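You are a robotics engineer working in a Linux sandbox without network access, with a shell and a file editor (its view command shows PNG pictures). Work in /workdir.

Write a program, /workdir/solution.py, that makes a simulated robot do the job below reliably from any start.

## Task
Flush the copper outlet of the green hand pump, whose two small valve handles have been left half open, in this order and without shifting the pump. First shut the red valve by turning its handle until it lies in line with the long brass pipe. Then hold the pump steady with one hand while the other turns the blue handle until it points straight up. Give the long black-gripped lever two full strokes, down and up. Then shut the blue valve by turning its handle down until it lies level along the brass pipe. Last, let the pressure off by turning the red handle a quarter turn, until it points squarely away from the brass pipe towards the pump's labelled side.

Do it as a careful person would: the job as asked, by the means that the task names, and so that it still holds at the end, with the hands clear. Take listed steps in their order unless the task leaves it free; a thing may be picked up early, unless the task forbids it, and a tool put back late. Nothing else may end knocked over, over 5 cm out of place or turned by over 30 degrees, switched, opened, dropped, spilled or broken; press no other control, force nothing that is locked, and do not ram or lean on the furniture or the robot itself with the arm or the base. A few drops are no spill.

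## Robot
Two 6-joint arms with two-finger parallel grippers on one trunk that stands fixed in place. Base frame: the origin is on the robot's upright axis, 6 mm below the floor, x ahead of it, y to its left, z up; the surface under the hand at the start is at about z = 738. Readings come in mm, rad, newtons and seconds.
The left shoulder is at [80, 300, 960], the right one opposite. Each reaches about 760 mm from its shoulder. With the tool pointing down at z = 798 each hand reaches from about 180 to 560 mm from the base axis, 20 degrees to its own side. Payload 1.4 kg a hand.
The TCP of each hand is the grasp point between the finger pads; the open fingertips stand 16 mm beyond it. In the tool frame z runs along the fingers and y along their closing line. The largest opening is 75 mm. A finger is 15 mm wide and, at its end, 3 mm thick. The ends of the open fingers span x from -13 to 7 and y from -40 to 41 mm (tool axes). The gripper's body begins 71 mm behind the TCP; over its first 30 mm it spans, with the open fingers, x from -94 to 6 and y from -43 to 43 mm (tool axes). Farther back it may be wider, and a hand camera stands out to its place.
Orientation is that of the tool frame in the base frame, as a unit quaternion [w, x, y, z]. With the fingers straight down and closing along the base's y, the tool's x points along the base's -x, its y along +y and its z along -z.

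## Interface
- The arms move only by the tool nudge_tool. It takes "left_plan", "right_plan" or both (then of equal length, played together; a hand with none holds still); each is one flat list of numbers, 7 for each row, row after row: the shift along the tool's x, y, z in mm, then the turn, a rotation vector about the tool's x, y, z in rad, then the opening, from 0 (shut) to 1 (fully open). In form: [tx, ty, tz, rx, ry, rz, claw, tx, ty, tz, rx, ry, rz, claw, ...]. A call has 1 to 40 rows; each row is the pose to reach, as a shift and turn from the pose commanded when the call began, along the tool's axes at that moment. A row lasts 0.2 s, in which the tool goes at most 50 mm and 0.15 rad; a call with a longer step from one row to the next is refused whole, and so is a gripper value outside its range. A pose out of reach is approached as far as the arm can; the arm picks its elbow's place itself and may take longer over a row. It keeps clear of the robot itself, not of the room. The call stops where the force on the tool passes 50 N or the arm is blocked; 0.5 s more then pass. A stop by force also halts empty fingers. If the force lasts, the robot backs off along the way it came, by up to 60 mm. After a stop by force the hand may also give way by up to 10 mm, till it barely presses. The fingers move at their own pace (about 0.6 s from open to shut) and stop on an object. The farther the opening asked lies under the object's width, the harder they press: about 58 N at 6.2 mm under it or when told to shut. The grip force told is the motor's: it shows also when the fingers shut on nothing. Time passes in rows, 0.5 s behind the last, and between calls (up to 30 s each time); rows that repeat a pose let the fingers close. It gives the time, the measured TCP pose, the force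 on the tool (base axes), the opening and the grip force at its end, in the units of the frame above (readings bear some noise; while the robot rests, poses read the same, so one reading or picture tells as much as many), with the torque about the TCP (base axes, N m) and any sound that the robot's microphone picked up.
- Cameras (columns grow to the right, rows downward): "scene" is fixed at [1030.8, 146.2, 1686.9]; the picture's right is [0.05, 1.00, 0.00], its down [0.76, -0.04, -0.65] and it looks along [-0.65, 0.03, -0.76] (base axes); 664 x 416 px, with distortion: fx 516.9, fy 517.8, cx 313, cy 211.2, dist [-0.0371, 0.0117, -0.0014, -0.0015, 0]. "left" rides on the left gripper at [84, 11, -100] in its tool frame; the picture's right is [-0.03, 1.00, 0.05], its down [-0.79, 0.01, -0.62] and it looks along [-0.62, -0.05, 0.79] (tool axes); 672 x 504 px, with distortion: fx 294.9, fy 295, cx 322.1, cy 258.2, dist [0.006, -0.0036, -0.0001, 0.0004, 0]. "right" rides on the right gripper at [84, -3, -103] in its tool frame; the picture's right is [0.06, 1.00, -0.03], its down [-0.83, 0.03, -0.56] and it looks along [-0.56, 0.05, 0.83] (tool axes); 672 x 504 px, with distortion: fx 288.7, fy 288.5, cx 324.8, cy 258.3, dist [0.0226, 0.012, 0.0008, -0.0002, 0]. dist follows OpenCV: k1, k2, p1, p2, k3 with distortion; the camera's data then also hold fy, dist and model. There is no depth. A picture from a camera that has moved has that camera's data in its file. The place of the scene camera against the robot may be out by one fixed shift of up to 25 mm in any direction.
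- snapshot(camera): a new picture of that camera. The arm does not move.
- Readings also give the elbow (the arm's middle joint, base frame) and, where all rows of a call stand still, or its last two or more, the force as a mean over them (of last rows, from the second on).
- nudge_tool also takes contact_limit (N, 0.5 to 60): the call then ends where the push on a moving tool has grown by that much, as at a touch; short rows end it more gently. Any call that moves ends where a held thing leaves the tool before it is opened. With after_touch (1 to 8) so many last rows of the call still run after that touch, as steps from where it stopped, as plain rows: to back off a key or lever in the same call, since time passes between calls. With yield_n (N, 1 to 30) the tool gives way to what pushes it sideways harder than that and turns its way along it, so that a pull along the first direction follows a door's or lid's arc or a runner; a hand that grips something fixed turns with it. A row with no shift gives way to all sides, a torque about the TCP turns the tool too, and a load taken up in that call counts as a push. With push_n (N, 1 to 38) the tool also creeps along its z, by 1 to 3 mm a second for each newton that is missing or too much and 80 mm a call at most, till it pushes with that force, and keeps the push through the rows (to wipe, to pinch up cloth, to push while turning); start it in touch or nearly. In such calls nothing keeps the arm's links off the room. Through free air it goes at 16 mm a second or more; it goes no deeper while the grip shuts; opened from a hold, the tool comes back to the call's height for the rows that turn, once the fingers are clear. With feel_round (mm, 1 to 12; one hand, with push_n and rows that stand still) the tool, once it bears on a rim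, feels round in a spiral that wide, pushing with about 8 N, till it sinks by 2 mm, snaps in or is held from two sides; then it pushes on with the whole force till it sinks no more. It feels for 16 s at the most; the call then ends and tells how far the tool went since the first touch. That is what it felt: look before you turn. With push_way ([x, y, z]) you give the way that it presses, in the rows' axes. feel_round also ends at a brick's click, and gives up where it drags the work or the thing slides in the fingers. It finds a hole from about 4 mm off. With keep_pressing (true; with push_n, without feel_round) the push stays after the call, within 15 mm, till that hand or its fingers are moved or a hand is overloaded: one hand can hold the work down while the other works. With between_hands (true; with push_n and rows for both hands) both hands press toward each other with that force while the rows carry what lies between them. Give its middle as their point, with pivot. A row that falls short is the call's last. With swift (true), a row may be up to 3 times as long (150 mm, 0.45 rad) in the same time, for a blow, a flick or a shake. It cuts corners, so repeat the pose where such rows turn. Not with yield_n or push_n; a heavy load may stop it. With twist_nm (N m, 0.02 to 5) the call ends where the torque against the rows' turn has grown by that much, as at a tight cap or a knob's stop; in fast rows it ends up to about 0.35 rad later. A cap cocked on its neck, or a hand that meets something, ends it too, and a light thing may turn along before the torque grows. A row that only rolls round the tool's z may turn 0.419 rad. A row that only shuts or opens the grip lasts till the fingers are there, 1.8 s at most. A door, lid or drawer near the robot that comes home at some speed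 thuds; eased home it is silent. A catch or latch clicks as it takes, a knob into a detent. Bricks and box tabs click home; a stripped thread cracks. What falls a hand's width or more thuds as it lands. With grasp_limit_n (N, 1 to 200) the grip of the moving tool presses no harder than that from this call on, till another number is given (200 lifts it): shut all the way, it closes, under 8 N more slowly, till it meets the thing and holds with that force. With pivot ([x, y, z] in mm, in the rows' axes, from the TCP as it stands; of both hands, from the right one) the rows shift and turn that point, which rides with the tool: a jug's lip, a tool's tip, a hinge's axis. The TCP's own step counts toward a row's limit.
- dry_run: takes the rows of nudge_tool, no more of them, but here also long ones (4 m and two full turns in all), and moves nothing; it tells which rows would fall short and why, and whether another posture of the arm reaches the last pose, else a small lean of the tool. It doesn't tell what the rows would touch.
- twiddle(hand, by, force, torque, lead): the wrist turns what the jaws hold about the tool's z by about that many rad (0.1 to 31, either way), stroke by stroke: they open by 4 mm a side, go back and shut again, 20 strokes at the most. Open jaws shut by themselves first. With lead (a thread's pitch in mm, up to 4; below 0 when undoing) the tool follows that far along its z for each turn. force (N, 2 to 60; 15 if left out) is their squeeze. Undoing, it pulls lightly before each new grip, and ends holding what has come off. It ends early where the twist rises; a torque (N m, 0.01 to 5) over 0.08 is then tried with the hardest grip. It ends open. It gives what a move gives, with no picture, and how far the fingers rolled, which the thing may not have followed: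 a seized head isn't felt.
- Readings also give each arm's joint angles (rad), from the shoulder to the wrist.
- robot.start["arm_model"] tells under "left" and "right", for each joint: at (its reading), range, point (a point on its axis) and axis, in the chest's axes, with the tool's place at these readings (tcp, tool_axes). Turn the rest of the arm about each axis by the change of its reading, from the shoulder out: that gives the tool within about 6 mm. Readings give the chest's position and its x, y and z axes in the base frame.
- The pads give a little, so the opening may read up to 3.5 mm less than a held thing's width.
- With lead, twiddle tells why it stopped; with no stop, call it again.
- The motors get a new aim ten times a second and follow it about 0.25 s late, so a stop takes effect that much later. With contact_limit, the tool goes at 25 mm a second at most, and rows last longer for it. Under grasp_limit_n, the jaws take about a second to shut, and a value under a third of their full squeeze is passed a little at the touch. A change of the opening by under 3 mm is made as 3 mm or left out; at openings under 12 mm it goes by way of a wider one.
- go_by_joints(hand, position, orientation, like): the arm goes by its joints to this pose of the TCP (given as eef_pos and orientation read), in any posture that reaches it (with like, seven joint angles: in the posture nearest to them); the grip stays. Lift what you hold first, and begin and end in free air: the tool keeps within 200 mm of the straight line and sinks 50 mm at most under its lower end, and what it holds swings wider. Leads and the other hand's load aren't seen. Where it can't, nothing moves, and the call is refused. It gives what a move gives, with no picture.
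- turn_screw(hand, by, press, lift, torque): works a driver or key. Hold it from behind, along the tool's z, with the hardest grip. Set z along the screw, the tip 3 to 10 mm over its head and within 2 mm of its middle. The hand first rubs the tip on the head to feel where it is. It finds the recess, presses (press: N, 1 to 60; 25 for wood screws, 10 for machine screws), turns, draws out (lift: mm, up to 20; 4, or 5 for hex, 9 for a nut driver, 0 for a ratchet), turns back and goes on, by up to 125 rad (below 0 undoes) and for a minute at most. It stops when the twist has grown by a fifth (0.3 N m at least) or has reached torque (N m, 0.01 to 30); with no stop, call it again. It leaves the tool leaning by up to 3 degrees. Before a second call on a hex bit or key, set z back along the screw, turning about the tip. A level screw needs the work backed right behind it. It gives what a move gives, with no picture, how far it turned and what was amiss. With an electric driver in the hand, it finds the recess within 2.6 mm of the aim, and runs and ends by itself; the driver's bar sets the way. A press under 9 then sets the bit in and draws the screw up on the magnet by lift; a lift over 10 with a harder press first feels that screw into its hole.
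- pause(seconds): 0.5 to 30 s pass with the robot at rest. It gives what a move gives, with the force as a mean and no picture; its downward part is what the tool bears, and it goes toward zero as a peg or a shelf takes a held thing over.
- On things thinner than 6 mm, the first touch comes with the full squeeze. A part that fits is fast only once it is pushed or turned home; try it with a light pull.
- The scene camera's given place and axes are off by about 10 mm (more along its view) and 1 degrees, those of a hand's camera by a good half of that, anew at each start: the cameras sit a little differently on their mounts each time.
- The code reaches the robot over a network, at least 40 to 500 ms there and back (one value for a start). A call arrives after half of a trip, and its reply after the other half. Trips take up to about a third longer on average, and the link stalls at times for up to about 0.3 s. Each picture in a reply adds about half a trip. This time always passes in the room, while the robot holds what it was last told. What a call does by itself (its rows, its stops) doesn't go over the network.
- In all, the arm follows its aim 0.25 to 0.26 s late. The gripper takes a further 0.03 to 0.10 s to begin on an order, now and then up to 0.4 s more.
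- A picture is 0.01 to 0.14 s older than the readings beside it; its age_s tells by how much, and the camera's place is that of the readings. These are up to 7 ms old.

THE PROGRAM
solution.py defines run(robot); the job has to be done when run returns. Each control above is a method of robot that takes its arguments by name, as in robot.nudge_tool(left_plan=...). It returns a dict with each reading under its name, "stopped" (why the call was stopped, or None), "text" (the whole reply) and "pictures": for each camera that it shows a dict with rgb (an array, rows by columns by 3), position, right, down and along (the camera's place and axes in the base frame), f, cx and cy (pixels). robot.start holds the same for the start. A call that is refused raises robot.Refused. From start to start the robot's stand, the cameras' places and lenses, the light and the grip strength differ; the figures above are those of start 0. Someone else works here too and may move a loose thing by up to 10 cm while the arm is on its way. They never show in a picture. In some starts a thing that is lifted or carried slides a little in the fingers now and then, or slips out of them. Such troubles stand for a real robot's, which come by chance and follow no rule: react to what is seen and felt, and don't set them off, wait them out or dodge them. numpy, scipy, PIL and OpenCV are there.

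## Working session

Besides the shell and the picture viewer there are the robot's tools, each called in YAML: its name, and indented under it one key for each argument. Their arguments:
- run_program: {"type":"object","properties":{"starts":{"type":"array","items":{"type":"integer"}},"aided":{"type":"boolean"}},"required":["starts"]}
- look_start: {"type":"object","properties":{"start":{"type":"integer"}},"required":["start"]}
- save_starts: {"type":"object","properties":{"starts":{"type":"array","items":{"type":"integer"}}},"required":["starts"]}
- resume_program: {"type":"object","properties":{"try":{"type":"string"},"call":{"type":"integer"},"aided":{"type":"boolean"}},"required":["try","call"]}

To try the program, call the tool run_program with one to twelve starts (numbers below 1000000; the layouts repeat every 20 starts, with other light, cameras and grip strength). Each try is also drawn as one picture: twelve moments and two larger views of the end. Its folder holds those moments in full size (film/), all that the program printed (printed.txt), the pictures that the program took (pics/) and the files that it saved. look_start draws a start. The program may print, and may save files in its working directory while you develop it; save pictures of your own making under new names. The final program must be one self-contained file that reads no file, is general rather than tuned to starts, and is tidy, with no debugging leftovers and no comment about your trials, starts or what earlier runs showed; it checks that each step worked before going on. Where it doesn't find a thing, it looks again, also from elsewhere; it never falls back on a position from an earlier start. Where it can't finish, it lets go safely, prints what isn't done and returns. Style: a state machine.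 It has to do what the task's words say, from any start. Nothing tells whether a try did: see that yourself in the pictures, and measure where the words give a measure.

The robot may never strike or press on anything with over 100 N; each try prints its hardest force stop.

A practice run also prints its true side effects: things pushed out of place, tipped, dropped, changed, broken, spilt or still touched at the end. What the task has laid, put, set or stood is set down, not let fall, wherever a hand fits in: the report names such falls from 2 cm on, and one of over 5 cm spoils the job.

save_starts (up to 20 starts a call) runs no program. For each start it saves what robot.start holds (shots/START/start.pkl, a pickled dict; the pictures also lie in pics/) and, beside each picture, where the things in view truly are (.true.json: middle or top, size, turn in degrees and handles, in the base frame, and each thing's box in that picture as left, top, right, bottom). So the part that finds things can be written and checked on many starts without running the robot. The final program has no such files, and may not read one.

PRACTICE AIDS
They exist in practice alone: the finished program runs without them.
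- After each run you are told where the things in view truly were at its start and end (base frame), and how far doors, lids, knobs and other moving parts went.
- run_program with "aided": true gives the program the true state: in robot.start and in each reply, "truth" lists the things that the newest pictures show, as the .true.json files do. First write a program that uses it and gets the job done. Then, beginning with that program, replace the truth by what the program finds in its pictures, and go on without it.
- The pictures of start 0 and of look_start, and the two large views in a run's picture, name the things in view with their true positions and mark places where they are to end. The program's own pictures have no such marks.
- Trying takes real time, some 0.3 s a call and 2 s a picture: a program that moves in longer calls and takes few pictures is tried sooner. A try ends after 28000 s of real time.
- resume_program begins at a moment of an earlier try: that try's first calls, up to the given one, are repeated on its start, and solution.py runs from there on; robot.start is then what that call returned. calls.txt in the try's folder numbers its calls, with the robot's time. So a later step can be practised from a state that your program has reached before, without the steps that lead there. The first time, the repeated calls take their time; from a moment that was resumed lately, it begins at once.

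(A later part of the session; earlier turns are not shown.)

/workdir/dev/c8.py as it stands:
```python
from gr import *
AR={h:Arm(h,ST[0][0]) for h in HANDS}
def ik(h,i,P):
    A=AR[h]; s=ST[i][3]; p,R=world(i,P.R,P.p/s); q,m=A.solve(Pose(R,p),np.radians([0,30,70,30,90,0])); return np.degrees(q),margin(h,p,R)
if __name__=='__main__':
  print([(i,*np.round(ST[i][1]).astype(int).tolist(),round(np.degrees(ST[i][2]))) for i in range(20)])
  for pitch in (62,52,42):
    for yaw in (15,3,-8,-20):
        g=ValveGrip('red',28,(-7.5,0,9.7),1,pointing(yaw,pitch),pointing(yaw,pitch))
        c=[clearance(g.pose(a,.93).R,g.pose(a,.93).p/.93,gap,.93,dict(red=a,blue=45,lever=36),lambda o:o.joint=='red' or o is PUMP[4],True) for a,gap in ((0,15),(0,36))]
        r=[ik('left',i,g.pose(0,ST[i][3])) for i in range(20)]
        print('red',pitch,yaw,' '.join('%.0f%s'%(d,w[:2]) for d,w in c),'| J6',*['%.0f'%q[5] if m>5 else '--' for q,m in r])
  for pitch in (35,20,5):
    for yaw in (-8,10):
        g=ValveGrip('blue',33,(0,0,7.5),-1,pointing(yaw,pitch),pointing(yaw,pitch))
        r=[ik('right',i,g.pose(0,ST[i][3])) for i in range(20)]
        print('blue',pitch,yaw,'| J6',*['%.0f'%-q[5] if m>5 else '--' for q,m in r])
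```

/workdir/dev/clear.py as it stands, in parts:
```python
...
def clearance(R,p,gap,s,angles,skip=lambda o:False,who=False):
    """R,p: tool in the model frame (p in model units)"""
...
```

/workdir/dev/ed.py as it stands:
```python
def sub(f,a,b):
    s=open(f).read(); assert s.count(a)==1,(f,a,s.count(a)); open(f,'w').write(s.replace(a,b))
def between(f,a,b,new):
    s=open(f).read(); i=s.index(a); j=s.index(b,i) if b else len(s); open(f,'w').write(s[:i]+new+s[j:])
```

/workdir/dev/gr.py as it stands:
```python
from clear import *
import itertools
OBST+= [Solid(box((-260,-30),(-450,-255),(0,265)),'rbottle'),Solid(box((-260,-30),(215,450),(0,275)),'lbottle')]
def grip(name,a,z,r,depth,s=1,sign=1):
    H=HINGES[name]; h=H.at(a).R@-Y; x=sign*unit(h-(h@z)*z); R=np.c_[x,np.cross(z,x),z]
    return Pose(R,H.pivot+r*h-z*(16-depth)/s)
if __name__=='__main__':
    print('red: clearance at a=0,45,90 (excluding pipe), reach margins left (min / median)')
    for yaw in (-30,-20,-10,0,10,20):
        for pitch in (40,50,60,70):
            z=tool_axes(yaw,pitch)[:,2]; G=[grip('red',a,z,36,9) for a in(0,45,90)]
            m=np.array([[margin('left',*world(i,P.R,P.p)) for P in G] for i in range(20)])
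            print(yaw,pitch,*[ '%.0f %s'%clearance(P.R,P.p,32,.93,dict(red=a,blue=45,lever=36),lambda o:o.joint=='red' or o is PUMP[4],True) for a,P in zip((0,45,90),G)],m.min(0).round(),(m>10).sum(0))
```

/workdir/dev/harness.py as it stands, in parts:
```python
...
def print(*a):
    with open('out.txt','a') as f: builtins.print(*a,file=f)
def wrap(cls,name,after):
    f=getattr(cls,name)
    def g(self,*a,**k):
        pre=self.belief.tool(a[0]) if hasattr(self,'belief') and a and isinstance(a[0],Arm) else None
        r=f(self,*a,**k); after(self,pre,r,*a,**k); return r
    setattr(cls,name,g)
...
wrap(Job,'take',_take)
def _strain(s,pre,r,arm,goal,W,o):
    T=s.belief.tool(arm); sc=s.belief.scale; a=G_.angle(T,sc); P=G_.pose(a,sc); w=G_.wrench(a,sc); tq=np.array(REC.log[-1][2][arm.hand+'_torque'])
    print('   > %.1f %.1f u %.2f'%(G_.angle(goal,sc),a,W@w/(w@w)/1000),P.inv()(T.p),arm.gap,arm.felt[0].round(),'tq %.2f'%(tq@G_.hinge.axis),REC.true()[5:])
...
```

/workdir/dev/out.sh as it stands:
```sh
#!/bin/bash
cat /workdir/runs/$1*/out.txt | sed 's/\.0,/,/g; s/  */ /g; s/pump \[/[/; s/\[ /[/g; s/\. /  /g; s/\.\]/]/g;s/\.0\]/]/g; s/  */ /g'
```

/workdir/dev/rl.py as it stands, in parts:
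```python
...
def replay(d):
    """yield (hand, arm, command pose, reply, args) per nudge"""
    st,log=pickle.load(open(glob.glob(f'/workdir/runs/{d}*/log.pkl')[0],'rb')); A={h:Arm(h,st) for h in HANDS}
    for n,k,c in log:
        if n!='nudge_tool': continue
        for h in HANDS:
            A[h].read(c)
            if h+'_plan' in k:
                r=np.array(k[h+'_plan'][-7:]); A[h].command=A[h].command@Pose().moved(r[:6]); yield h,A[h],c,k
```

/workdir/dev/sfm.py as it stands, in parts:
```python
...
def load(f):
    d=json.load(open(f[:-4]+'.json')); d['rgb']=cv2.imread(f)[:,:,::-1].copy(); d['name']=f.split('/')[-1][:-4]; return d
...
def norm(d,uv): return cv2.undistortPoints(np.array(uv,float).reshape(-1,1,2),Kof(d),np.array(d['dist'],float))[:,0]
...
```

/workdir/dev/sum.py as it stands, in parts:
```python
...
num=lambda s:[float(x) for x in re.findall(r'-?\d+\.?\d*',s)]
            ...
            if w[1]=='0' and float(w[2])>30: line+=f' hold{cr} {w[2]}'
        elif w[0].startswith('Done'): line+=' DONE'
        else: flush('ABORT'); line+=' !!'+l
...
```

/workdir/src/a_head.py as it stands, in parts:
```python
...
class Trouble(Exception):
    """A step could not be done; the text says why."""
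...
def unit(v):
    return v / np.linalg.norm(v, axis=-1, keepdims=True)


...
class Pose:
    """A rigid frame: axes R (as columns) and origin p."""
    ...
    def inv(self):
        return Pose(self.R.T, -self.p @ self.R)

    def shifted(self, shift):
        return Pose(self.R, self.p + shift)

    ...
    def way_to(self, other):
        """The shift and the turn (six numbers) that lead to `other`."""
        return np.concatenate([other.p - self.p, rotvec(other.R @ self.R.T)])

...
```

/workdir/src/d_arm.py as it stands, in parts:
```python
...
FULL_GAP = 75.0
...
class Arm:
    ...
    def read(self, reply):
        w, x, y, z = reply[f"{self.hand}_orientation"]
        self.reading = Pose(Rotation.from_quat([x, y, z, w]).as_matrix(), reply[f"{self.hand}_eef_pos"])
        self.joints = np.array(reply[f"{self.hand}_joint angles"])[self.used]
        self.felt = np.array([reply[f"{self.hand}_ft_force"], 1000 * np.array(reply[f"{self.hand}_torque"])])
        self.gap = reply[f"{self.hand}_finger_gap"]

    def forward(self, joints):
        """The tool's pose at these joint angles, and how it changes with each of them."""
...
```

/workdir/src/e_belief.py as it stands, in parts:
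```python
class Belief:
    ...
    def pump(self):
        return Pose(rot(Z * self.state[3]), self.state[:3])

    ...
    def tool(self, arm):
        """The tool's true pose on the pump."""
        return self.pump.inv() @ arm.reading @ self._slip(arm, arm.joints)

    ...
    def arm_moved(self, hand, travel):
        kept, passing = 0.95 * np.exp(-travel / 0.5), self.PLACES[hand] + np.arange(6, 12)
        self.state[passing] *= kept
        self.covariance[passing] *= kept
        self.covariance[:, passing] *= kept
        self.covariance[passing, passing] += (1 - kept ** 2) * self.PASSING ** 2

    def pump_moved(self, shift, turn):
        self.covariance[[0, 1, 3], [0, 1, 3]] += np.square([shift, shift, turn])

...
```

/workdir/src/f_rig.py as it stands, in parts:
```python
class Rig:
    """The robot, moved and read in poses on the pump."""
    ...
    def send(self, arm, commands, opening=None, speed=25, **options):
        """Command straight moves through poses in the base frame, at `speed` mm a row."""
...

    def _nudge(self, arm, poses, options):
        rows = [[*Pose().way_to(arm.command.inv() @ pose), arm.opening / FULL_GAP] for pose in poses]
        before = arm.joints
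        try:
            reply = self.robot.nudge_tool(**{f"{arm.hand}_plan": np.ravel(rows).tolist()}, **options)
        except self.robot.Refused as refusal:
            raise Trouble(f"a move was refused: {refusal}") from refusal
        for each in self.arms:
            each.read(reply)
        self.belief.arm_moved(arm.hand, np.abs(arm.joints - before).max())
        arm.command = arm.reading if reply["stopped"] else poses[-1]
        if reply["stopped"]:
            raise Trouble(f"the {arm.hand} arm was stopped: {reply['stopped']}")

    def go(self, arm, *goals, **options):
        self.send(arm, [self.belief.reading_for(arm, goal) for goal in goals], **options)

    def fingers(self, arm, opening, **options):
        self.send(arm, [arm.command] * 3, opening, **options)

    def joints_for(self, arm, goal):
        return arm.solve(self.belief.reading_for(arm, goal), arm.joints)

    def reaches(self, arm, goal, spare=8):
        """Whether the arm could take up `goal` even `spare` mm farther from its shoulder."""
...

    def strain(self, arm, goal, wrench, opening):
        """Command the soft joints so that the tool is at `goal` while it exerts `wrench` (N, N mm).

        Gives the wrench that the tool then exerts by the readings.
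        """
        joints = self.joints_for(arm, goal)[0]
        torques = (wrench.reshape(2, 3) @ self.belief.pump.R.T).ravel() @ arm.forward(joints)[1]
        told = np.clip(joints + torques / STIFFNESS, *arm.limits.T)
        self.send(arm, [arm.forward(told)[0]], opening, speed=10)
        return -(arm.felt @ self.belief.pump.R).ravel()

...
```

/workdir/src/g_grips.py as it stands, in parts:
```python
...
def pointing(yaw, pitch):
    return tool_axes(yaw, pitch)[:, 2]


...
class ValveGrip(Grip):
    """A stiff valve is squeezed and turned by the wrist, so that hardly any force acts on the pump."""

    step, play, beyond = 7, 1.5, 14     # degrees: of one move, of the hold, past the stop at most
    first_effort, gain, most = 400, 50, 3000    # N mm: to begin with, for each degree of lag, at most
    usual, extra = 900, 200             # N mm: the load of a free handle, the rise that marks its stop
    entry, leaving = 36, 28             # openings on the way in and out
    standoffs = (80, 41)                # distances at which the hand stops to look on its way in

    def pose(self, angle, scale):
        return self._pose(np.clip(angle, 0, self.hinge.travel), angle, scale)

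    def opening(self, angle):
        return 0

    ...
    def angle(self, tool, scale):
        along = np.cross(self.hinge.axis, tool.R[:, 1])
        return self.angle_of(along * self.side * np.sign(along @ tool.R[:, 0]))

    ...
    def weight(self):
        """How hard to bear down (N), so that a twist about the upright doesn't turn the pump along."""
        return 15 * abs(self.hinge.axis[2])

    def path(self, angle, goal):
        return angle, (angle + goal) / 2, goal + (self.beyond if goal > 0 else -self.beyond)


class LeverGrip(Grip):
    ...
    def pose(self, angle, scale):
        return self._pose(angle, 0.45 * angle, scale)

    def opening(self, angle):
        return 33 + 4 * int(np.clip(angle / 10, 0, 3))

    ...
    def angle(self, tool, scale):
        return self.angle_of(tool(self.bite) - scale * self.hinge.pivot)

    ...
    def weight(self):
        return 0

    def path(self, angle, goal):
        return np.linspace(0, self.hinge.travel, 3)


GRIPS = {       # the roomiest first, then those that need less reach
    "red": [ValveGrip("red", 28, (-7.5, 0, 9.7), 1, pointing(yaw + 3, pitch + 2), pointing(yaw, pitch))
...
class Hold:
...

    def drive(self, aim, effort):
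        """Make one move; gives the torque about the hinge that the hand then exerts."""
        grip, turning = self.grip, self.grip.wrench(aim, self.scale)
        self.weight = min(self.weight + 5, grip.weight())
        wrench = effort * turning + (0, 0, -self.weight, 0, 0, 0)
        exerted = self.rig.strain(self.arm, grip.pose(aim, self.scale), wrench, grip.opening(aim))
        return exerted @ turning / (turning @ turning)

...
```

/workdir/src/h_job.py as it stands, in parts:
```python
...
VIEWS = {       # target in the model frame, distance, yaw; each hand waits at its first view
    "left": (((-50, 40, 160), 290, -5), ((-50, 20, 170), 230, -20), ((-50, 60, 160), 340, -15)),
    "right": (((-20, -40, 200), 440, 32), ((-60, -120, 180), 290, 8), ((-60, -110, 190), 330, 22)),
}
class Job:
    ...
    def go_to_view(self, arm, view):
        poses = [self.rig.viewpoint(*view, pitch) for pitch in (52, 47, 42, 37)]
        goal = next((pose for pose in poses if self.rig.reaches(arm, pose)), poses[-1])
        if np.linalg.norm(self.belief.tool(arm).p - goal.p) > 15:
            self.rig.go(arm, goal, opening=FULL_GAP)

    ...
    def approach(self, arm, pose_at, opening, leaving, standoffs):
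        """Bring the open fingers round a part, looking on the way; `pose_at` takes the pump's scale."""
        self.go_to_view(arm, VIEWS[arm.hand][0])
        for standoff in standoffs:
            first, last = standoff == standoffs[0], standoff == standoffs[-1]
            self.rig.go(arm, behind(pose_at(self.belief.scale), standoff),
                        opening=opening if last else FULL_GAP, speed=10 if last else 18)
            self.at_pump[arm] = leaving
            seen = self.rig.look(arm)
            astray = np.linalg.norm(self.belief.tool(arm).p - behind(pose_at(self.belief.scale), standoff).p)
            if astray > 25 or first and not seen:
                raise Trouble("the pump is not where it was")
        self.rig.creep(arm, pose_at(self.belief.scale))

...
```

```bash
cd /workdir/dev && export OMP_NUM_THREADS=1 && cat > c11.py <<'E'
from c8 import *
import types
def rig_at(d,n):
    st,log=pickle.load(open(glob.glob(f'/workdir/runs/{d}*/log.pkl')[0],'rb')); r=Rig(types.SimpleNamespace(start=st)); c=log[n][2]; r.belief.state=c['est'][2]; [a.read(c) for a in r.arms]; return r
def spare(r,arm,P):
    return max([k for k in range(-30,40,2) if r.joints_for(arm,P.shifted(k*unit(P.p-r.belief.pump.inv()(arm.points[1]))))[1]<.5],default=-99)
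if __name__=='__main__':
  r=rig_at('014_start1/',6) if 0 else rig_at('013',6)
  for side,rad,bz in ((-1,33,11),(1,28,9.7)):
   for pitch in (54,50,45,41):
    for yaw in (0,-10,-20,-30):
        g=ValveGrip('red',rad,(-7.5,0,bz),side,pointing(yaw,pitch),pointing(yaw,pitch))
        c=[clearance(g.pose(a,1.).R,g.pose(a,1.).p,gap,1.,dict(red=a,blue=45,lever=36),lambda o:o.joint=='red',True) for a,gap in ((-14,18),(0,15),(-5,28),(20,15),(45,36))]
        print(side,pitch,yaw,' '.join('%.0f(%s)'%(d,w.split()[1]) for d,w in c),'spare',[spare(r,r.left,g.pose(a,r.belief.scale)) for a in (45,0,-14)],'J6',[round(np.degrees(r.joints_for(r.left,g.pose(a,r.belief.scale))[0][5])) for a in (45,0)])
E
python c11.py
```

```text
-1 54 0 4(-30.) 5(-30.) 8(-11.) 7(40.) 13(40.) spare [38, -10, -16] J6 [-102, -65]
-1 54 -10 7(-11.) 7(-11.) 6(-11.) 6(40.) 12(40.) spare [38, 4, -2] J6 [-103, -66]
-1 54 -20 6(-11.) 6(-11.) 6(-11.) 5(40.) 11(40.) spare [38, 12, 6] J6 [-104, -67]
-1 54 -30 6(-11.) 5(-11.) 5(-11.) 5(40.) 11(40.) spare [38, 16, 8] J6 [-105, -69]
-1 50 0 5(-30.) 5(-30.) 7(-11.) 6(40.) 13(40.) spare [38, 8, 2] J6 [-101, -65]
-1 50 -10 6(-11.) 7(-11.) 6(-11.) 5(40.) 12(40.) spare [38, 22, 16] J6 [-102, -67]
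-1 50 -20 5(-11.) 6(-11.) 4(-11.) 6(40.) 11(40.) spare [38, 32, 26] J6 [-103, -69]
-1 50 -30 4(-11.) 5(-11.) 4(-11.) 6(40.) 10(40.) spare [38, 36, 28] J6 [-105, -70]
-1 45 0 6(-11.) 4(-30.) 5(-11.) 6(40.) 13(40.) spare [38, 28, 22] J6 [-100, -66]
-1 45 -10 5(-11.) 6(-11.) 4(-11.) 5(40.) 12(40.) spare [38, 38, 38] J6 [-101, -68]
-1 45 -20 4(-11.) 5(-11.) 3(-11.) 5(40.) 10(40.) spare [38, 38, 38] J6 [-102, -70]
-1 45 -30 3(-11.) 4(-11.) 2(-11.) 5(40.) 9(40.) spare [38, 38, 38] J6 [-104, -71]
-1 41 0 5(-11.) 4(-30.) 4(-11.) 6(40.) 13(40.) spare [38, 38, 38] J6 [-99, -67]
-1 41 -10 4(-11.) 6(-11.) 3(-11.) 5(40.) 11(40.) spare [38, 38, 38] J6 [-100, -70]
-1 41 -20 3(-11.) 5(-11.) 1(-11.) 5(40.) 10(40.) spare [38, 38, 38] J6 [-102, -72]
-1 41 -30 2(-11.) 4(-11.) 1(-11.) 5(40.) 9(40.) spare [38, 38, 38] J6 [-103, -73]
1 54 0 7(-11.) 7(-11.) 6(-11.) 8(40.) 14(-30.) spare [30, 34, -99] J6 [71, 110]
1 54 -10 7(-11.) 7(-11.) 7(-11.) 8(40.) 14(-30.) spare [38, 38, -99] J6 [70, 108]
1 54 -20 0(128.) 1(128.) 0(128.) 8(40.) 8(128.) spare [38, 38, -18] J6 [69, 106]
1 54 -30 -6(128.) -6(128.) -8(128.) 1(128.) 0(128.) spare [38, 38, 32] J6 [67, 105]
1 50 0 6(-11.) 7(-11.) 5(-11.) 9(40.) 14(-30.) spare [38, 38, -99] J6 [72, 109]
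1 50 -10 7(-11.) 7(-11.) 6(-11.) 8(40.) 14(-30.) spare [38, 38, 38] J6 [71, 107]
1 50 -20 1(128.) 0(128.) -1(128.) 6(128.) 10(128.) spare [38, 38, 38] J6 [70, 105]
1 50 -30 -6(128.) -9(128.) -10(128.) -2(128.) 2(128.) spare [38, 38, 38] J6 [68, 104]
1 45 0 6(-11.) 7(-11.) 4(-11.) 11(40.) 14(-30.) spare [38, 38, 38] J6 [73, 108]
1 45 -10 6(-11.) 7(-11.) 4(-11.) 9(40.) 14(40.) spare [38, 38, 38] J6 [72, 105]
1 45 -20 3(128.) 0(128.) 1(128.) 7(40.) 13(40.) spare [38, 38, 38] J6 [71, 104]
1 45 -30 -5(128.) -10(128.) -9(128.) -3(128.) 6(128.) spare [38, 38, 38] J6 [69, 102]
1 41 0 5(-11.) 6(-11.) 3(-11.) 10(-11.) 13(40.) spare [38, 38, 38] J6 [74, 107]
1 41 -10 6(-11.) 6(-11.) 3(-11.) 10(-11.) 13(40.) spare [38, 38, 38] J6 [73, 104]
1 41 -20 3(128.) 0(128.) 0(128.) 7(40.) 12(40.) spare [38, 38, 38] J6 [72, 102]
1 41 -30 -5(128.) -11(128.) -9(128.) -3(128.) 9(128.) spare [38, 38, 38] J6 [71, 101]
```

```bash
cd /workdir && cat > /tmp/e.py <<'E'
import sys; sys.path.insert(0,'/workdir/dev')
from ed import *
g='/workdir/src/g_grips.py'
sub(g,'step, play, beyond = 7, 1.5, 14 ','step, play, beyond = 7, 1.5, 22 ')
sub(g,'goal + (self.beyond if goal > 0 else -self.beyond)','goal + (14 if goal > 0 else -14)')
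between(g,'GRIPS = {','    "blue"','''GRIPS = {       # the best first, then those that need less reach or less roll of the wrist
    "red": [ValveGrip("red", 33, (-7.5, 0, 10.5), -1, pointing(yaw, pitch), pointing(yaw, pitch))
            for pitch in (58, 54, 50, 45) for yaw in (-10, -20)]
    + [ValveGrip("red", 28, (-7.5, 0, 9.7), 1, pointing(yaw + 3, pitch + 2), pointing(yaw, pitch))
       for pitch in (58, 54, 50, 45) for yaw in (0, -8)],
''')
between(g,'    def drive(',None,'''    def drive(self, aim, effort, speed):
        """Make one move; gives the torque about the hinge that the hand then exerts."""
        grip, turning = self.grip, self.grip.wrench(aim, self.scale)
        self.weight = min(self.weight + 5, grip.weight())
        wrench = effort * turning + (0, 0, -self.weight, 0, 0, 0)
        exerted = self.rig.strain(self.arm, grip.pose(aim, self.scale), wrench, opening=grip.opening(aim), speed=speed)
        return exerted @ turning / (turning @ turning)

    def turn(self, goal):
        """Take the handle to the end of its travel at `goal`. Tells whether its stop was felt there."""
        grip, way = self.grip, 1 if goal > 0 else -1
        self.effort += way * grip.first_effort
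        self.rig.angles[grip.name] = goal
        self.rig.belief.pump_moved(1.0, 0.005)
        past, effort, loads = way * (self.angle() - goal), self.effort, [grip.usual]
        while past < grip.beyond:
            step = np.clip(-past, grip.step / 2, grip.step)
            aim = past + step
            load = way * self.drive(goal + way * aim, effort, speed=10 if aim < -grip.step / 2 else 3)
            past = way * (self.angle() - goal)
            loaded = load > max(loads[-4:]) + self.extra
            wound_up = way * (effort - self.effort) > 2.5 * self.extra
            stalled = aim - past > step / 2
            if (loaded and past > grip.play) or (stalled and (loaded or wound_up) and past > -grip.play):
                return True
            if not stalled:
                self.effort = effort
                loads += [load] if past < 0 else []
            effort += way * grip.gain * (aim - past)
            if abs(effort) > grip.most:
                raise Trouble(f"the {grip.name} handle does not move")
        return False
''')
r='/workdir/src/f_rig.py'
sub(r,'def strain(self, arm, goal, wrench, opening):','def strain(self, arm, goal, wrench, **options):')
sub(r,'self.send(arm, [arm.forward(told)[0]], opening, speed=10)','self.send(arm, [arm.forward(told)[0]], **options)')
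between(r,'    def _nudge(','    def go(self','''    def _nudge(self, arm, poses, options):
        rows = [[*Pose().way_to(arm.command.inv() @ pose), arm.opening / FULL_GAP] for pose in poses]
        self._move(arm, poses[-1], self.robot.nudge_tool, **{f"{arm.hand}_plan": np.ravel(rows).tolist()}, **options)

    def restate(self, arm):
        """Give the command anew as a whole; rows count from it, and the robot may have eased it."""
        x, y, z, w = Rotation.from_matrix(arm.command.R).as_quat().tolist()
        self._move(arm, arm.command, self.robot.go_by_joints, hand=arm.hand,
                   position=arm.command.p.tolist(), orientation=[w, x, y, z], like=arm.posture)

    def _move(self, arm, command, control, **arguments):
        before = arm.joints
        try:
            reply = control(**arguments)
        except self.robot.Refused as refusal:
            raise Trouble(f"a move was refused: {refusal}") from refusal
        for each in self.arms:
            each.read(reply)
        self.belief.arm_moved(arm.hand, np.abs(arm.joints - before).max())
        arm.command = arm.reading if reply["stopped"] else command
        if reply["stopped"]:
            raise Trouble(f"the {arm.hand} arm was stopped: {reply['stopped']}")

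''')
a='/workdir/src/d_arm.py'
sub(a,'''        self.joints = np.array(reply[f"{self.hand}_joint angles"])[self.used]
''','''        self.posture = list(reply[f"{self.hand}_joint angles"])
        self.joints = np.array(self.posture)[self.used]
''')
j='/workdir/src/h_job.py'
sub(j,'''        self.go_to_view(arm, VIEWS[arm.hand][0])
        for standoff''','''        self.go_to_view(arm, VIEWS[arm.hand][0])
        self.rig.restate(arm)
        for standoff''')
h='/workdir/dev/harness.py'
sub(h,'def _strain(s,pre,r,arm,goal,W,o):','def _strain(s,pre,r,arm,goal,W,**o):')
open(h,'a').write('''wrap(Rig,'restate',lambda s,pre,r,arm:print('  restate',pre.way_to(s.belief.tool(arm))*[1,1,1,57,57,57],arm.reading.way_to(arm.command)*[1,1,1,57,57,57],REC.log[-1][2]['time']-REC.log[-2][2].get('time',0)))
def _mv(s,pre,r,arm,*a,**k):
    t=[l for l in REC.log[-1][2]['text'].splitlines() if not l.startswith(('left_','right_','time','chest')) and 'joints allow' not in l]
    if t: print('  text#%d'%len(REC.log),' '.join(t)[:200])
wrap(Rig,'_move',_mv)
''')
sub('/workdir/dev/sum.py',"        elif w[0].startswith('Done')","""        elif w[0]=='restate': v=num(l); line+=' R%.0f/%.0f'%(np.linalg.norm(v[:3]),np.linalg.norm(v[3:6])) if np.linalg.norm(v[3:6])>1.5 or np.linalg.norm(v[:3])>6 else ''
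        elif w[0].startswith('text'): line+=' {'+w[0][4:]+' '+(l[-28:] if 'short by' in l else l[10:70].strip())+'}'
        elif w[0].startswith('Done')""")
sub('/workdir/dev/rl.py',"        if n!='nudge_tool': continue","""        if n=='go_by_joints': q=k['orientation']; A[k['hand']].command=Pose(Rotation.from_quat([*q[1:],q[0]]).as_matrix(),k['position'])
        if n!='nudge_tool': continue""")
E
python /tmp/e.py && dev/build.sh dev/harness.py
```

```text
1180 solution.py
```

run_program:
  starts: [1,8,19]
  aided: true

```text
start 1: the program ran to its end; ended at 415 s after 242 calls; force stops 0; side effects: none; picture: runs/015_start1/film.png
truly, at the start (base frame, mm): red release valve middle [589.0, 53.0, 969.0], turned to 45.0 degrees (shut 0.0, open 90.0); green test pump middle [658.0, 31.0, 922.0], turned -89.0 degrees; blue stub valve middle [588.0, -108.0, 996.0], turned to 45.0 degrees (shut 0.0, open 90.0); pump lever middle [699.0, 27.0, 1128.0], turned to -0.0 degrees (shut 0.0, open 36.0); furniture polish can middle [482.0, -263.0, 894.0], turned -142.0 degrees; lid middle [482.0, -263.0, 989.0], turned -142.0 degrees; narrow waste elbow middle [449.0, -462.0, 815.0], turned -17.0 degrees; small clip jaw middle [666.0, 290.0, 832.0], turned to -5.0 degrees (shut -5.0, open 20.0); front right small clip lid middle [675.0, 290.0, 839.0], turned to -0.0 degrees (shut 0.0, open 150.0); wide waste elbow middle [549.0, -427.0, 818.0], turned -58.0 degrees; front left small clip lid middle [672.0, 434.0, 839.0], turned to -0.0 degrees (shut 0.0, open 150.0); wide waste pipe middle [483.0, 596.0, 815.0], turned -89.0 degrees; back right small clip lid middle [715.0, 290.0, 839.0], turned to -0.0 degrees (shut 0.0, open 150.0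); long plastic pipe middle [713.0, 363.0, 830.0], turned -89.0 degrees; back left small clip lid middle [712.0, 435.0, 839.0], turned to -0.0 degrees (shut 0.0, open 150.0); pipe clip board middle [740.0, 363.0, 816.0], turned -89.0 degrees
truly, at the end (base frame, mm): red release valve middle [581.0, 72.0, 969.0], turned to 90.0 degrees (shut 0.0, open 90.0); green test pump middle [657.0, 31.0, 922.0], turned -90.0 degrees; blue stub valve middle [586.0, -117.0, 972.0], turned to -0.0 degrees (shut 0.0, open 90.0); pump lever middle [698.0, 27.0, 1128.0], turned to -0.0 degrees (shut 0.0, open 36.0); lid middle [482.0, -263.0, 989.0], turned -142.0 degrees; furniture polish can middle [482.0, -263.0, 894.0], turned -142.0 degrees; pump gauge needle middle [595.0, 163.0, 1005.0], turned to 0.0 degrees (shut 0.0, open 270.0); brass blanking cap middle [608.0, 0.0, 973.0], turned -90.0 degrees; pump piston middle [698.0, 140.0, 1000.0], slid to 0.0 (shut 0.0, open 42.0); narrow waste elbow middle [449.0, -462.0, 815.0], turned -17.0 degrees
truly, parts that move: red release valve turns from 0 (shut) to 90 (open) degrees: 45 at the start, -0 to 90 on the way, 90 at the end; blue stub valve turns from 0 (shut) to 90 (open) degrees: 45 at the start, -0 to 90 on the way, -0 at the end; pump lever turns from 0 (shut) to 36 (open) degrees: -0 at the start, -0 to 36 on the way, -0 at the end; small clip jaw turns from -5 (shut) to 20 (open) degrees: -5 at the start, -5 to -5 on the way, -5 at the end; front right small clip lid turns from 0 (shut) to 150 (open) degrees: -0 at the start, -0 to -0 on the way, -0 at the end; front left small clip lid turns from 0 (shut) to 150 (open) degrees: -0 at the start, -0 to -0 on the way, -0 at the end; back right small clip lid turns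 from 0 (shut) to 150 (open) degrees: -0 at the start, -0 to -0 on the way, -0 at the end; back left small clip lid turns from 0 (shut) to 150 (open) degrees: -0 at the start, -0 to -0 on the way, -0 at the end

start 8: the program ran to its end; ended at 356 s after 245 calls; force stops 0; side effects: none; picture: runs/015_start8/film.png
truly, at the start (base frame, mm): red release valve middle [626.0, 79.0, 904.0], turned to 45.0 degrees (shut 0.0, open 90.0); green test pump middle [688.0, 52.0, 861.0], turned -95.0 degrees; blue stub valve middle [609.0, -70.0, 930.0], turned to 45.0 degrees (shut 0.0, open 90.0); pump lever middle [726.0, 44.0, 1053.0], turned to -0.0 degrees (shut 0.0, open 36.0); cream cleaner middle [568.0, 324.0, 839.0], turned -45.0 degrees; cream cleaner flip lid middle [568.0, 324.0, 943.0], turned to -0.0 degrees (shut 0.0, open 150.0); narrow waste elbow middle [441.0, -370.0, 761.0], turned -18.0 degrees; lid middle [497.0, -235.0, 923.0], turned -169.0 degrees; furniture polish can middle [497.0, -235.0, 834.0], turned -169.0 degrees; wide waste elbow middle [540.0, -361.0, 763.0], turned -65.0 degrees; waste pipe adaptor middle [546.0, -469.0, 763.0], turned -95.0 degrees; swept waste bend middle [465.0, -546.0, 764.0], turned -99.0 degrees; swept waste tee middle [595.0, -424.0, 763.0], turned -60.0 degrees; front right small clip lid middle [730.0, 290.0, 783.0], turned to -0.0 degrees (shut 0.0, open 150.0); brass blanking cap middle [639.0, 28.0, 909.0], turned -95.0 degrees; large push-fit coupler collet middle [396.0, -636.0, 759.0], slid to -0.0 (shut 0.0, open 1.0)
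truly, at the end (base frame, mm): red release valve middle [621.0, 97.0, 904.0], turned to 90.0 degrees (shut 0.0, open 90.0); green test pump middle [688.0, 52.0, 861.0], turned -95.0 degrees; blue stub valve middle [608.0, -79.0, 907.0], turned to -0.0 degrees (shut 0.0, open 90.0); pump lever middle [726.0, 44.0, 1053.0], turned to -0.0 degrees (shut 0.0, open 36.0); lid middle [497.0, -235.0, 923.0], turned -169.0 degrees; cream cleaner flip lid middle [568.0, 324.0, 943.0], turned to -0.0 degrees (shut 0.0, open 150.0); furniture polish can middle [497.0, -235.0, 834.0], turned -169.0 degrees; pump gauge needle middle [643.0, 180.0, 938.0], turned to 0.0 degrees (shut 0.0, open 270.0); cream cleaner middle [568.0, 324.0, 839.0], turned -45.0 degrees; narrow waste elbow middle [441.0, -370.0, 761.0], turned -18.0 degrees; brass blanking cap middle [639.0, 28.0, 909.0], turned -95.0 degrees
truly, parts that move: red release valve turns from 0 (shut) to 90 (open) degrees: 45 at the start, -0 to 90 on the way, 90 at the end; blue stub valve turns from 0 (shut) to 90 (open) degrees: 45 at the start, -0 to 90 on the way, -0 at the end; pump lever turns from 0 (shut) to 36 (open) degrees: -0 at the start, -0 to 36 on the way, -0 at the end; cream cleaner flip lid turns from 0 (shut) to 150 (open) degrees: -0 at the start, -0 to -0 on the way, -0 at the end; front right small clip lid turns from 0 (shut) to 150 (open) degrees: -0 at the start, -0 to -0 on the way, -0 at the end; large push-fit coupler collet slides from 0 (shut) to 1 (open) mm: -0 at the start, -0 to -0 on the way, -0 at the end; large push-fit coupler collar turns from 0 (shut) to 90 (open) degrees: -0 at the start, -0 to -0 on the way, -0 at the end; large push-fit coupler collar turns from 0 (shut) to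 90 (open) degrees: -0 at the start, -0 to -0 on the way, -0 at the end

start 19: the program ran to its end; ended at 341 s after 240 calls; force stops 0; side effects: none; picture: runs/015_start19/film.png
truly, at the start (base frame, mm): red release valve middle [621.0, 220.0, 872.0], turned to 45.0 degrees (shut 0.0, open 90.0); green test pump middle [684.0, 203.0, 830.0], turned -87.0 degrees; blue stub valve middle [624.0, 76.0, 897.0], turned to 45.0 degrees (shut 0.0, open 90.0); pump lever middle [721.0, 200.0, 1015.0], turned to -0.0 degrees (shut 0.0, open 36.0); narrow waste elbow middle [520.0, -236.0, 734.0], turned -56.0 degrees; swept waste bend middle [547.0, -406.0, 737.0], turned -166.0 degrees; large push-fit coupler collet middle [497.0, -493.0, 732.0], slid to -0.0 (shut 0.0, open 1.0); measuring jug middle [507.0, 517.0, 781.0], turned 18.0 degrees; waste pipe adaptor middle [618.0, -313.0, 735.0], turned -87.0 degrees; large push-fit coupler collar middle [512.0, -489.0, 732.0], turned to -0.0 degrees (shut 0.0, open 90.0); wide waste elbow middle [597.0, -212.0, 736.0], turned -57.0 degrees; large push-fit coupler middle [530.0, -484.0, 732.0], turned 16.0 degrees; brass blanking cap middle [640.0, 173.0, 876.0], turned -87.0 degrees; large push-fit coupler collar middle [548.0, -479.0, 732.0], turned to -0.0 degrees (shut 0.0, open 90.0); large push-fit coupler collet middle [563.0, -474.0, 732.0], slid to -0.0 (shut 0.0, open 1.0); small push-fit elbow collet middle [587.0, -455.0, 728.0], slid to -0.0 (shut 0.0, open 1.0)
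truly, at the end (base frame, mm): red release valve middle [614.0, 237.0, 872.0], turned to 90.0 degrees (shut 0.0, open 90.0); green test pump middle [684.0, 203.0, 830.0], turned -87.0 degrees; blue stub valve middle [625.0, 67.0, 875.0], turned to -0.0 degrees (shut 0.0, open 90.0); pump lever middle [721.0, 200.0, 1015.0], turned to -0.0 degrees (shut 0.0, open 36.0); pump gauge needle middle [623.0, 319.0, 904.0], turned to 0.0 degrees (shut 0.0, open 270.0); brass blanking cap middle [640.0, 173.0, 876.0], turned -87.0 degrees; narrow waste elbow middle [520.0, -236.0, 734.0], turned -56.0 degrees
truly, parts that move: red release valve turns from 0 (shut) to 90 (open) degrees: 45 at the start, -0 to 90 on the way, 90 at the end; blue stub valve turns from 0 (shut) to 90 (open) degrees: 45 at the start, -0 to 90 on the way, -0 at the end; pump lever turns from 0 (shut) to 36 (open) degrees: -0 at the start, -0 to 36 on the way, -0 at the end; large push-fit coupler collet slides from 0 (shut) to 1 (open) mm: -0 at the start, -0 to -0 on the way, -0 at the end; large push-fit coupler collar turns from 0 (shut) to 90 (open) degrees: -0 at the start, -0 to -0 on the way, -0 at the end; large push-fit coupler collar turns from 0 (shut) to 90 (open) degrees: -0 at the start, -0 to -0 on the way, -0 at the end; small push-fit elbow collet slides from 0 (shut) to 1 (open) mm: -0 at the start, -0 to -0 on the way, -0 at the end; small push-fit elbow collar turns from 0 (shut) to 90 (open) degrees: -0 at the start, -0 to -0 on the way, 0 at the end
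```

```bash
cd /workdir && python dev/sum.py 015; dev/out.sh 015_start1 | grep restate
```

```text
== 015_start1
 r=43.0 l=36.0 b=44.0
red4 at[0,1,-1]lag6 | n15 end-11.1 true -0 ld0.8/1.2 gap15-17 z-0..2 F10 r=-1.0 hold[0,0,-1]lag4 50.7
blue0 at[-1,2,1]lag4 | n11 end92.1 true 90 ld0.9/1.5 gap14-15 z-1..0 F9 b=88.0 l=36.0
lever9 at[0,1,0]lag7 {#113 heard: thud} | n12 end-1.7 true 0 ld4.0/7.6 gap33-45 z-3..3 F13 | n13 end38.6 true 36 ld5.0/8.1 gap33-46 z2..6 F17 {#138 heard: thud} | n12 end-1.1 true 0 ld3.2/6.3 gap33-46 z-2..1 F14 | n14 end38.9 true 36 ld3.6/5.8 gap33-45 z2..4 F11 hold[-2,-1,-1]lag4 50.7
blue0 at[-2,-2,0]lag4 | n17 end-4.0 true -0 ld0.9/1.2 gap14-16 z-1..1 F6 b=1.0
red10 at[1,2,-1]lag6 | n16 end94.6 true 90 ld0.8/1.1 gap14-18 z-3..2 F8 r=90.0 DONE  minmatch [0.41, 115.0] [0.51, 187.0]
== 015_start19
 r=43.0 l=35.6 b=44.0
red0 at[0,0,0]lag4 | n8 end-1.4 true -0 ld0.2/0.6 gap14-14 z-0..1 F7 r=1.0 hold[0,0,-1]lag4 45.9
blue0 at[1,-1,-1]lag5 | n9 end91.6 true 90 ld0.8/1.6 gap13-13 z-3..-1 F16 b=88.0 l=36.0
lever0 at[0,1,0]lag6 {#101 heard: thud} | n14 end-2.5 true 0 ld3.0/7.0 gap33-46 z-2..2 F14 | n15 end40.3 true 36 ld1.4/5.7 gap33-46 z1..5 F15 {#132 heard: thud} | n15 end-2.0 true 0 ld2.8/7.1 gap33-45 z-2..2 F10 | n14 end40.0 true 36 ld1.0/2.8 gap33-45 z1..6 F15 hold[0,0,0]lag4 45.5
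blue1 at[-1,1,0]lag7 | n19 end-5.5 true -0 ld0.9/1.6 gap13-14 z0..1 F10 b=2.0
red8 at[1,1,0]lag5 | n14 end90.3 true 90 ld0.3/0.8 gap13-14 z-1..1 F7 r=88.0 DONE  minmatch [0.39, 147.0] [0.53, 195.0]
== 015_start8
 r=44.0 b=44.0 l=36.0
red2 at[0,0,1]lag8 | n14 end-7.8 true -0 ld0.7/0.9 gap14-16 z2..5 F10 r=2.0 hold[0,0,0]lag4 47.2
blue0 at[-1,-1,0]lag4 | n10 end91.2 true 90 ld0.8/1.4 gap13-14 z-3..-0 F10 b=89.0 l=36.0
lever3 at[0,0,0]lag7 {#110 heard: thud} | n12 end-0.4 true 0 ld5.0/6.7 gap34-45 z-3..4 F15 | n14 end40.1 true 36 ld3.2/7.1 gap34-45 z2..6 F20 {#138 heard: thud} | n15 end-0.8 true 0 ld5.0/7.0 gap33-45 z-3..4 F16 | n15 end40.3 true 36 ld3.0/7.3 gap33-46 z2..5 F17 hold[1,1,-1]lag3 47.2
blue1 at[-1,1,0]lag5 | n16 end-2.3 true -0 ld0.9/1.2 gap13-14 z-0..1 F6 b=1.0
red8 at[-1,1,-1]lag5 | n16 end92.9 true 90 ld0.7/1.3 gap13-15 z0..4 F6 r=89.0 DONE  minmatch [0.45, 144.0] [0.52, 153.0]
 restate [-1 -1.8 0.2 0.1 -0.2 0.1] [-0.8 -0.7 -3.2 -0 0.4 0.1] 21.6
 restate [-0.3 -0.3 0.5 -0 -0.1 -0 ] [-1.5 1.1 4 -0.5 -0.3 0.3] 78.5
 restate [0.3 0.7 0.9 -0.1 -0.2 -0 ] [0 2 -0.6 0.1 0.6 0.4] 1.2000000000000028
 restate [1.1 -0.9 0.6 0 -0 0 ] [-0.3 -2.3 -2.5 0 0.6 -0.1] 1.0999999999999943
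 restate [-0 0.1 0.2 -0 0 -0 ] [-0.7 0.2 -2.9 0.6 0.4 0 ] 1.1999999999999886
 restate [-0.1 -0.7 1.8 0.1 -0.2 -0 ] [0.1 -0.9 -0.9 -0.1 0.2 0.2] 1.2000000000000455
 restate [0.5 0.4 0 -0 -0 0 ] [0.9 -1.7 -3.7 -0.1 0.3 -0 ] 1.1000000000000227
 restate [0 0.4 0 0 -0 0 ] [4.9 1.9 0.9 -0.2 -0.7 0.7] 20.4
 restate [-0 0 0.1 0.1 -0 0 ] [-0.3 0.7 4 -0.3 -0.5 0.3] 59.4
 restate [0.6 0.4 0.7 0 -0.1 0 ] [0.3 0.6 -3 -0.6 0.3 0.1] 0.8999999999999915
 restate [-0 -0.1 0.1 0 -0.1 -0.1] [0.5 -1.4 -2.3 0.2 0.8 0.2] 0.7999999999999972
 restate [-1.4 0.7 -0.9 0.2 0.4 0.1] [-2.2 -0 2.5 0.4 -0.1 -0.3] 0.8000000000000114
 restate [0 0 0 0 -0 -0] [-0.6 -1.5 6.5 0.3 -0.5 0.2] 0.8000000000000114
 restate [0.1 -0 0 0 -0 0 ] [-0.2 -1.3 -3.9 0.3 0.8 0 ] 0.8000000000000114
```

```bash
cd /workdir && dev/out.sh 015_start8 | grep -m1 -B4 -A5 thud | cut -c1-72; dev/out.sh 015_start8 | sed -n 12,28p | cut -c1-62; dev/out.sh 015_start19 | grep -m1 -A11 "take blue" | cut -c1-100
```

```text
 > 16.5 17.8 u -0.41 [0.8 0.5 -1.1] 37.2 [-3 2 2] tq 0.04 r 0 b 90 l 18 
 > 13.3 13.4 u -0.58 [1.6 0.6 -1.3] 37.2 [0 0 2] tq 0.04 r 0 b 90 l 14 [
 > 8.9 9.6 u -0.59 [1.4 0.8 -1.4] 33.6 [-12 5 2] tq 0.04 r 0 b 90 l 10 [
 > 5.1 5.4 u -0.68 [1.4 0.9 -1.3] 33.6 [-14 6 2] tq 0.11 r 0 b 90 l 6 [6
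 text#110 heard: thud
 > 0.9 1.5 u -0.72 [-1.7 -0.4 0.2] 33.6 [-14 6 1] tq 0.11 r 0 b 90 l 2 [
 > -0.7 0.2 u -0.80 [-0.8 -0.8 1 ] 33.6 [-10 4 3] tq -0.02 r 0 b 90 l 0 
 > -2.0 0.4 u -0.92 [-2.4 -1.5 1.6] 33.6 [-14 5 4] tq -0.02 r 0 b 90 l 0
 > -1.9 -0.4 u -1.23 [-2.8 -3 3.7] 34.0 [8 -3 6] tq 0.08 r 0 b 90 l 0 [6
turned lever 0.0 True
 fingers 0 14.4 [1.1 0.7 0.4] 58.9 TRUE r 45 b 45 l 36 [688, 5
take red 2
 > 37.8 40.9 u -0.40 [0.3 -0.3 2.5] 14.4 [-9 5 2] tq 0.62 r 42
 > 33.9 36.8 u -0.56 [-1.3 -3.1 3.8] 14.4 [-6 3 7] tq 0.65 r 3
 > 29.8 32.4 u -0.70 [-1.8 -5 4.7] 14.4 [-3 1 11] tq 0.63 r 34
 > 25.4 27.7 u -0.83 [-0.9 -5.1 4.5] 14.4 [-4 0 12] tq 0.61 r 
 > 20.7 22.9 u -0.95 [-0.5 -5.6 4.2] 14.8 [-6 1 12] tq 0.67 r 
 > 15.9 17.9 u -1.06 [0.3 -5.4 4 ] 14.8 [-5 -1 12] tq 0.62 r 2
 > 10.9 13.0 u -1.16 [0.8 -5.7 3.1] 14.8 [-6 -0 11] tq 0.69 r 
 > 6.0 8.3 u -1.26 [1.2 -5.8 2.7] 15.2 [-5 0 12] tq 0.66 r 13 
 > 1.3 3.1 u -1.38 [1.4 -5.6 2.4] 15.2 [-6 -1 12] tq 0.66 r 8 
 > -0.4 1.3 u -1.47 [1.8 -5.5 2.1] 15.2 [-5 -1 10] tq 0.66 r 7
 > -2.2 -0.8 u -1.55 [1.9 -5.3 2 ] 15.2 [-1 -4 10] tq 0.76 r 5
 > -4.3 -3.3 u -1.62 [2.1 -4.6 2.4] 15.2 [-4 -2 11] tq 0.75 r 
 > -6.8 -6.0 u -1.67 [2.4 -3.2 2.8] 15.6 [0 -4 11] tq 0.66 r 1
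 > -9.5 -7.8 u -1.71 [2.3 -2.7 3.2] 15.6 [-5 -1 11] tq 0.95 r 
turned red 0.0 True
take blue 0
 > 51.3 48.3 u 0.40 [1.9 -0.7 -1.4] 13.3 [-5 -2 -0] tq -0.67 r 0 b 48 l 36 [684, 203, 830] -87.0
 > 55.3 52.7 u 0.55 [1.6 -0.6 -1.1] 13.3 [-7 -5 -3] tq -0.86 r 0 b 52 l 36 [684, 203, 830] -87.0
 > 59.7 58.1 u 0.68 [1.6 -1 -1.1] 13.3 [-7 -5 0] tq -0.81 r 0 b 58 l 36 [684, 203, 830] -87.0
 > 65.1 63.5 u 0.76 [1.7 -0.9 -1.3] 13.3 [-3 -2 -2] tq -0.79 r 0 b 63 l 36 [684, 203, 830] -87.0
 > 70.5 69.8 u 0.84 [1.8 -0.9 -1.6] 12.9 [-4 0 -1] tq -0.80 r 0 b 69 l 36 [684, 203, 830] -87.0
 > 76.8 76.5 u 0.88 [2.2 -0.8 -2 ] 12.9 [-12 -8 0] tq -0.91 r 0 b 76 l 36 [684, 203, 830] -87.0
 > 83.5 83.7 u 0.89 [2.2 -0.5 -2.9] 12.6 [-7 -6 -0] tq -0.77 r 0 b 83 l 36 [684, 203, 830] -87.0
 > 90.0 90.3 u 0.88 [2 -0.5 -3.3] 12.6 [-4 -3 -0] tq -0.88 r 0 b 90 l 36 [684, 203, 830] -87.0
 > 93.8 91.6 u 0.86 [2.2 -0.2 -3.3] 12.9 [-13 -9 1] tq -1.56 r 0 b 90 l 36 [684, 203, 830] -87.0
turned blue 90.0 True
 fingers 28 27.8 [0.3 -0.4 -0.3] 0.0 TRUE r 0 b 90 l 36 [684, 203, 830] -87.0
```

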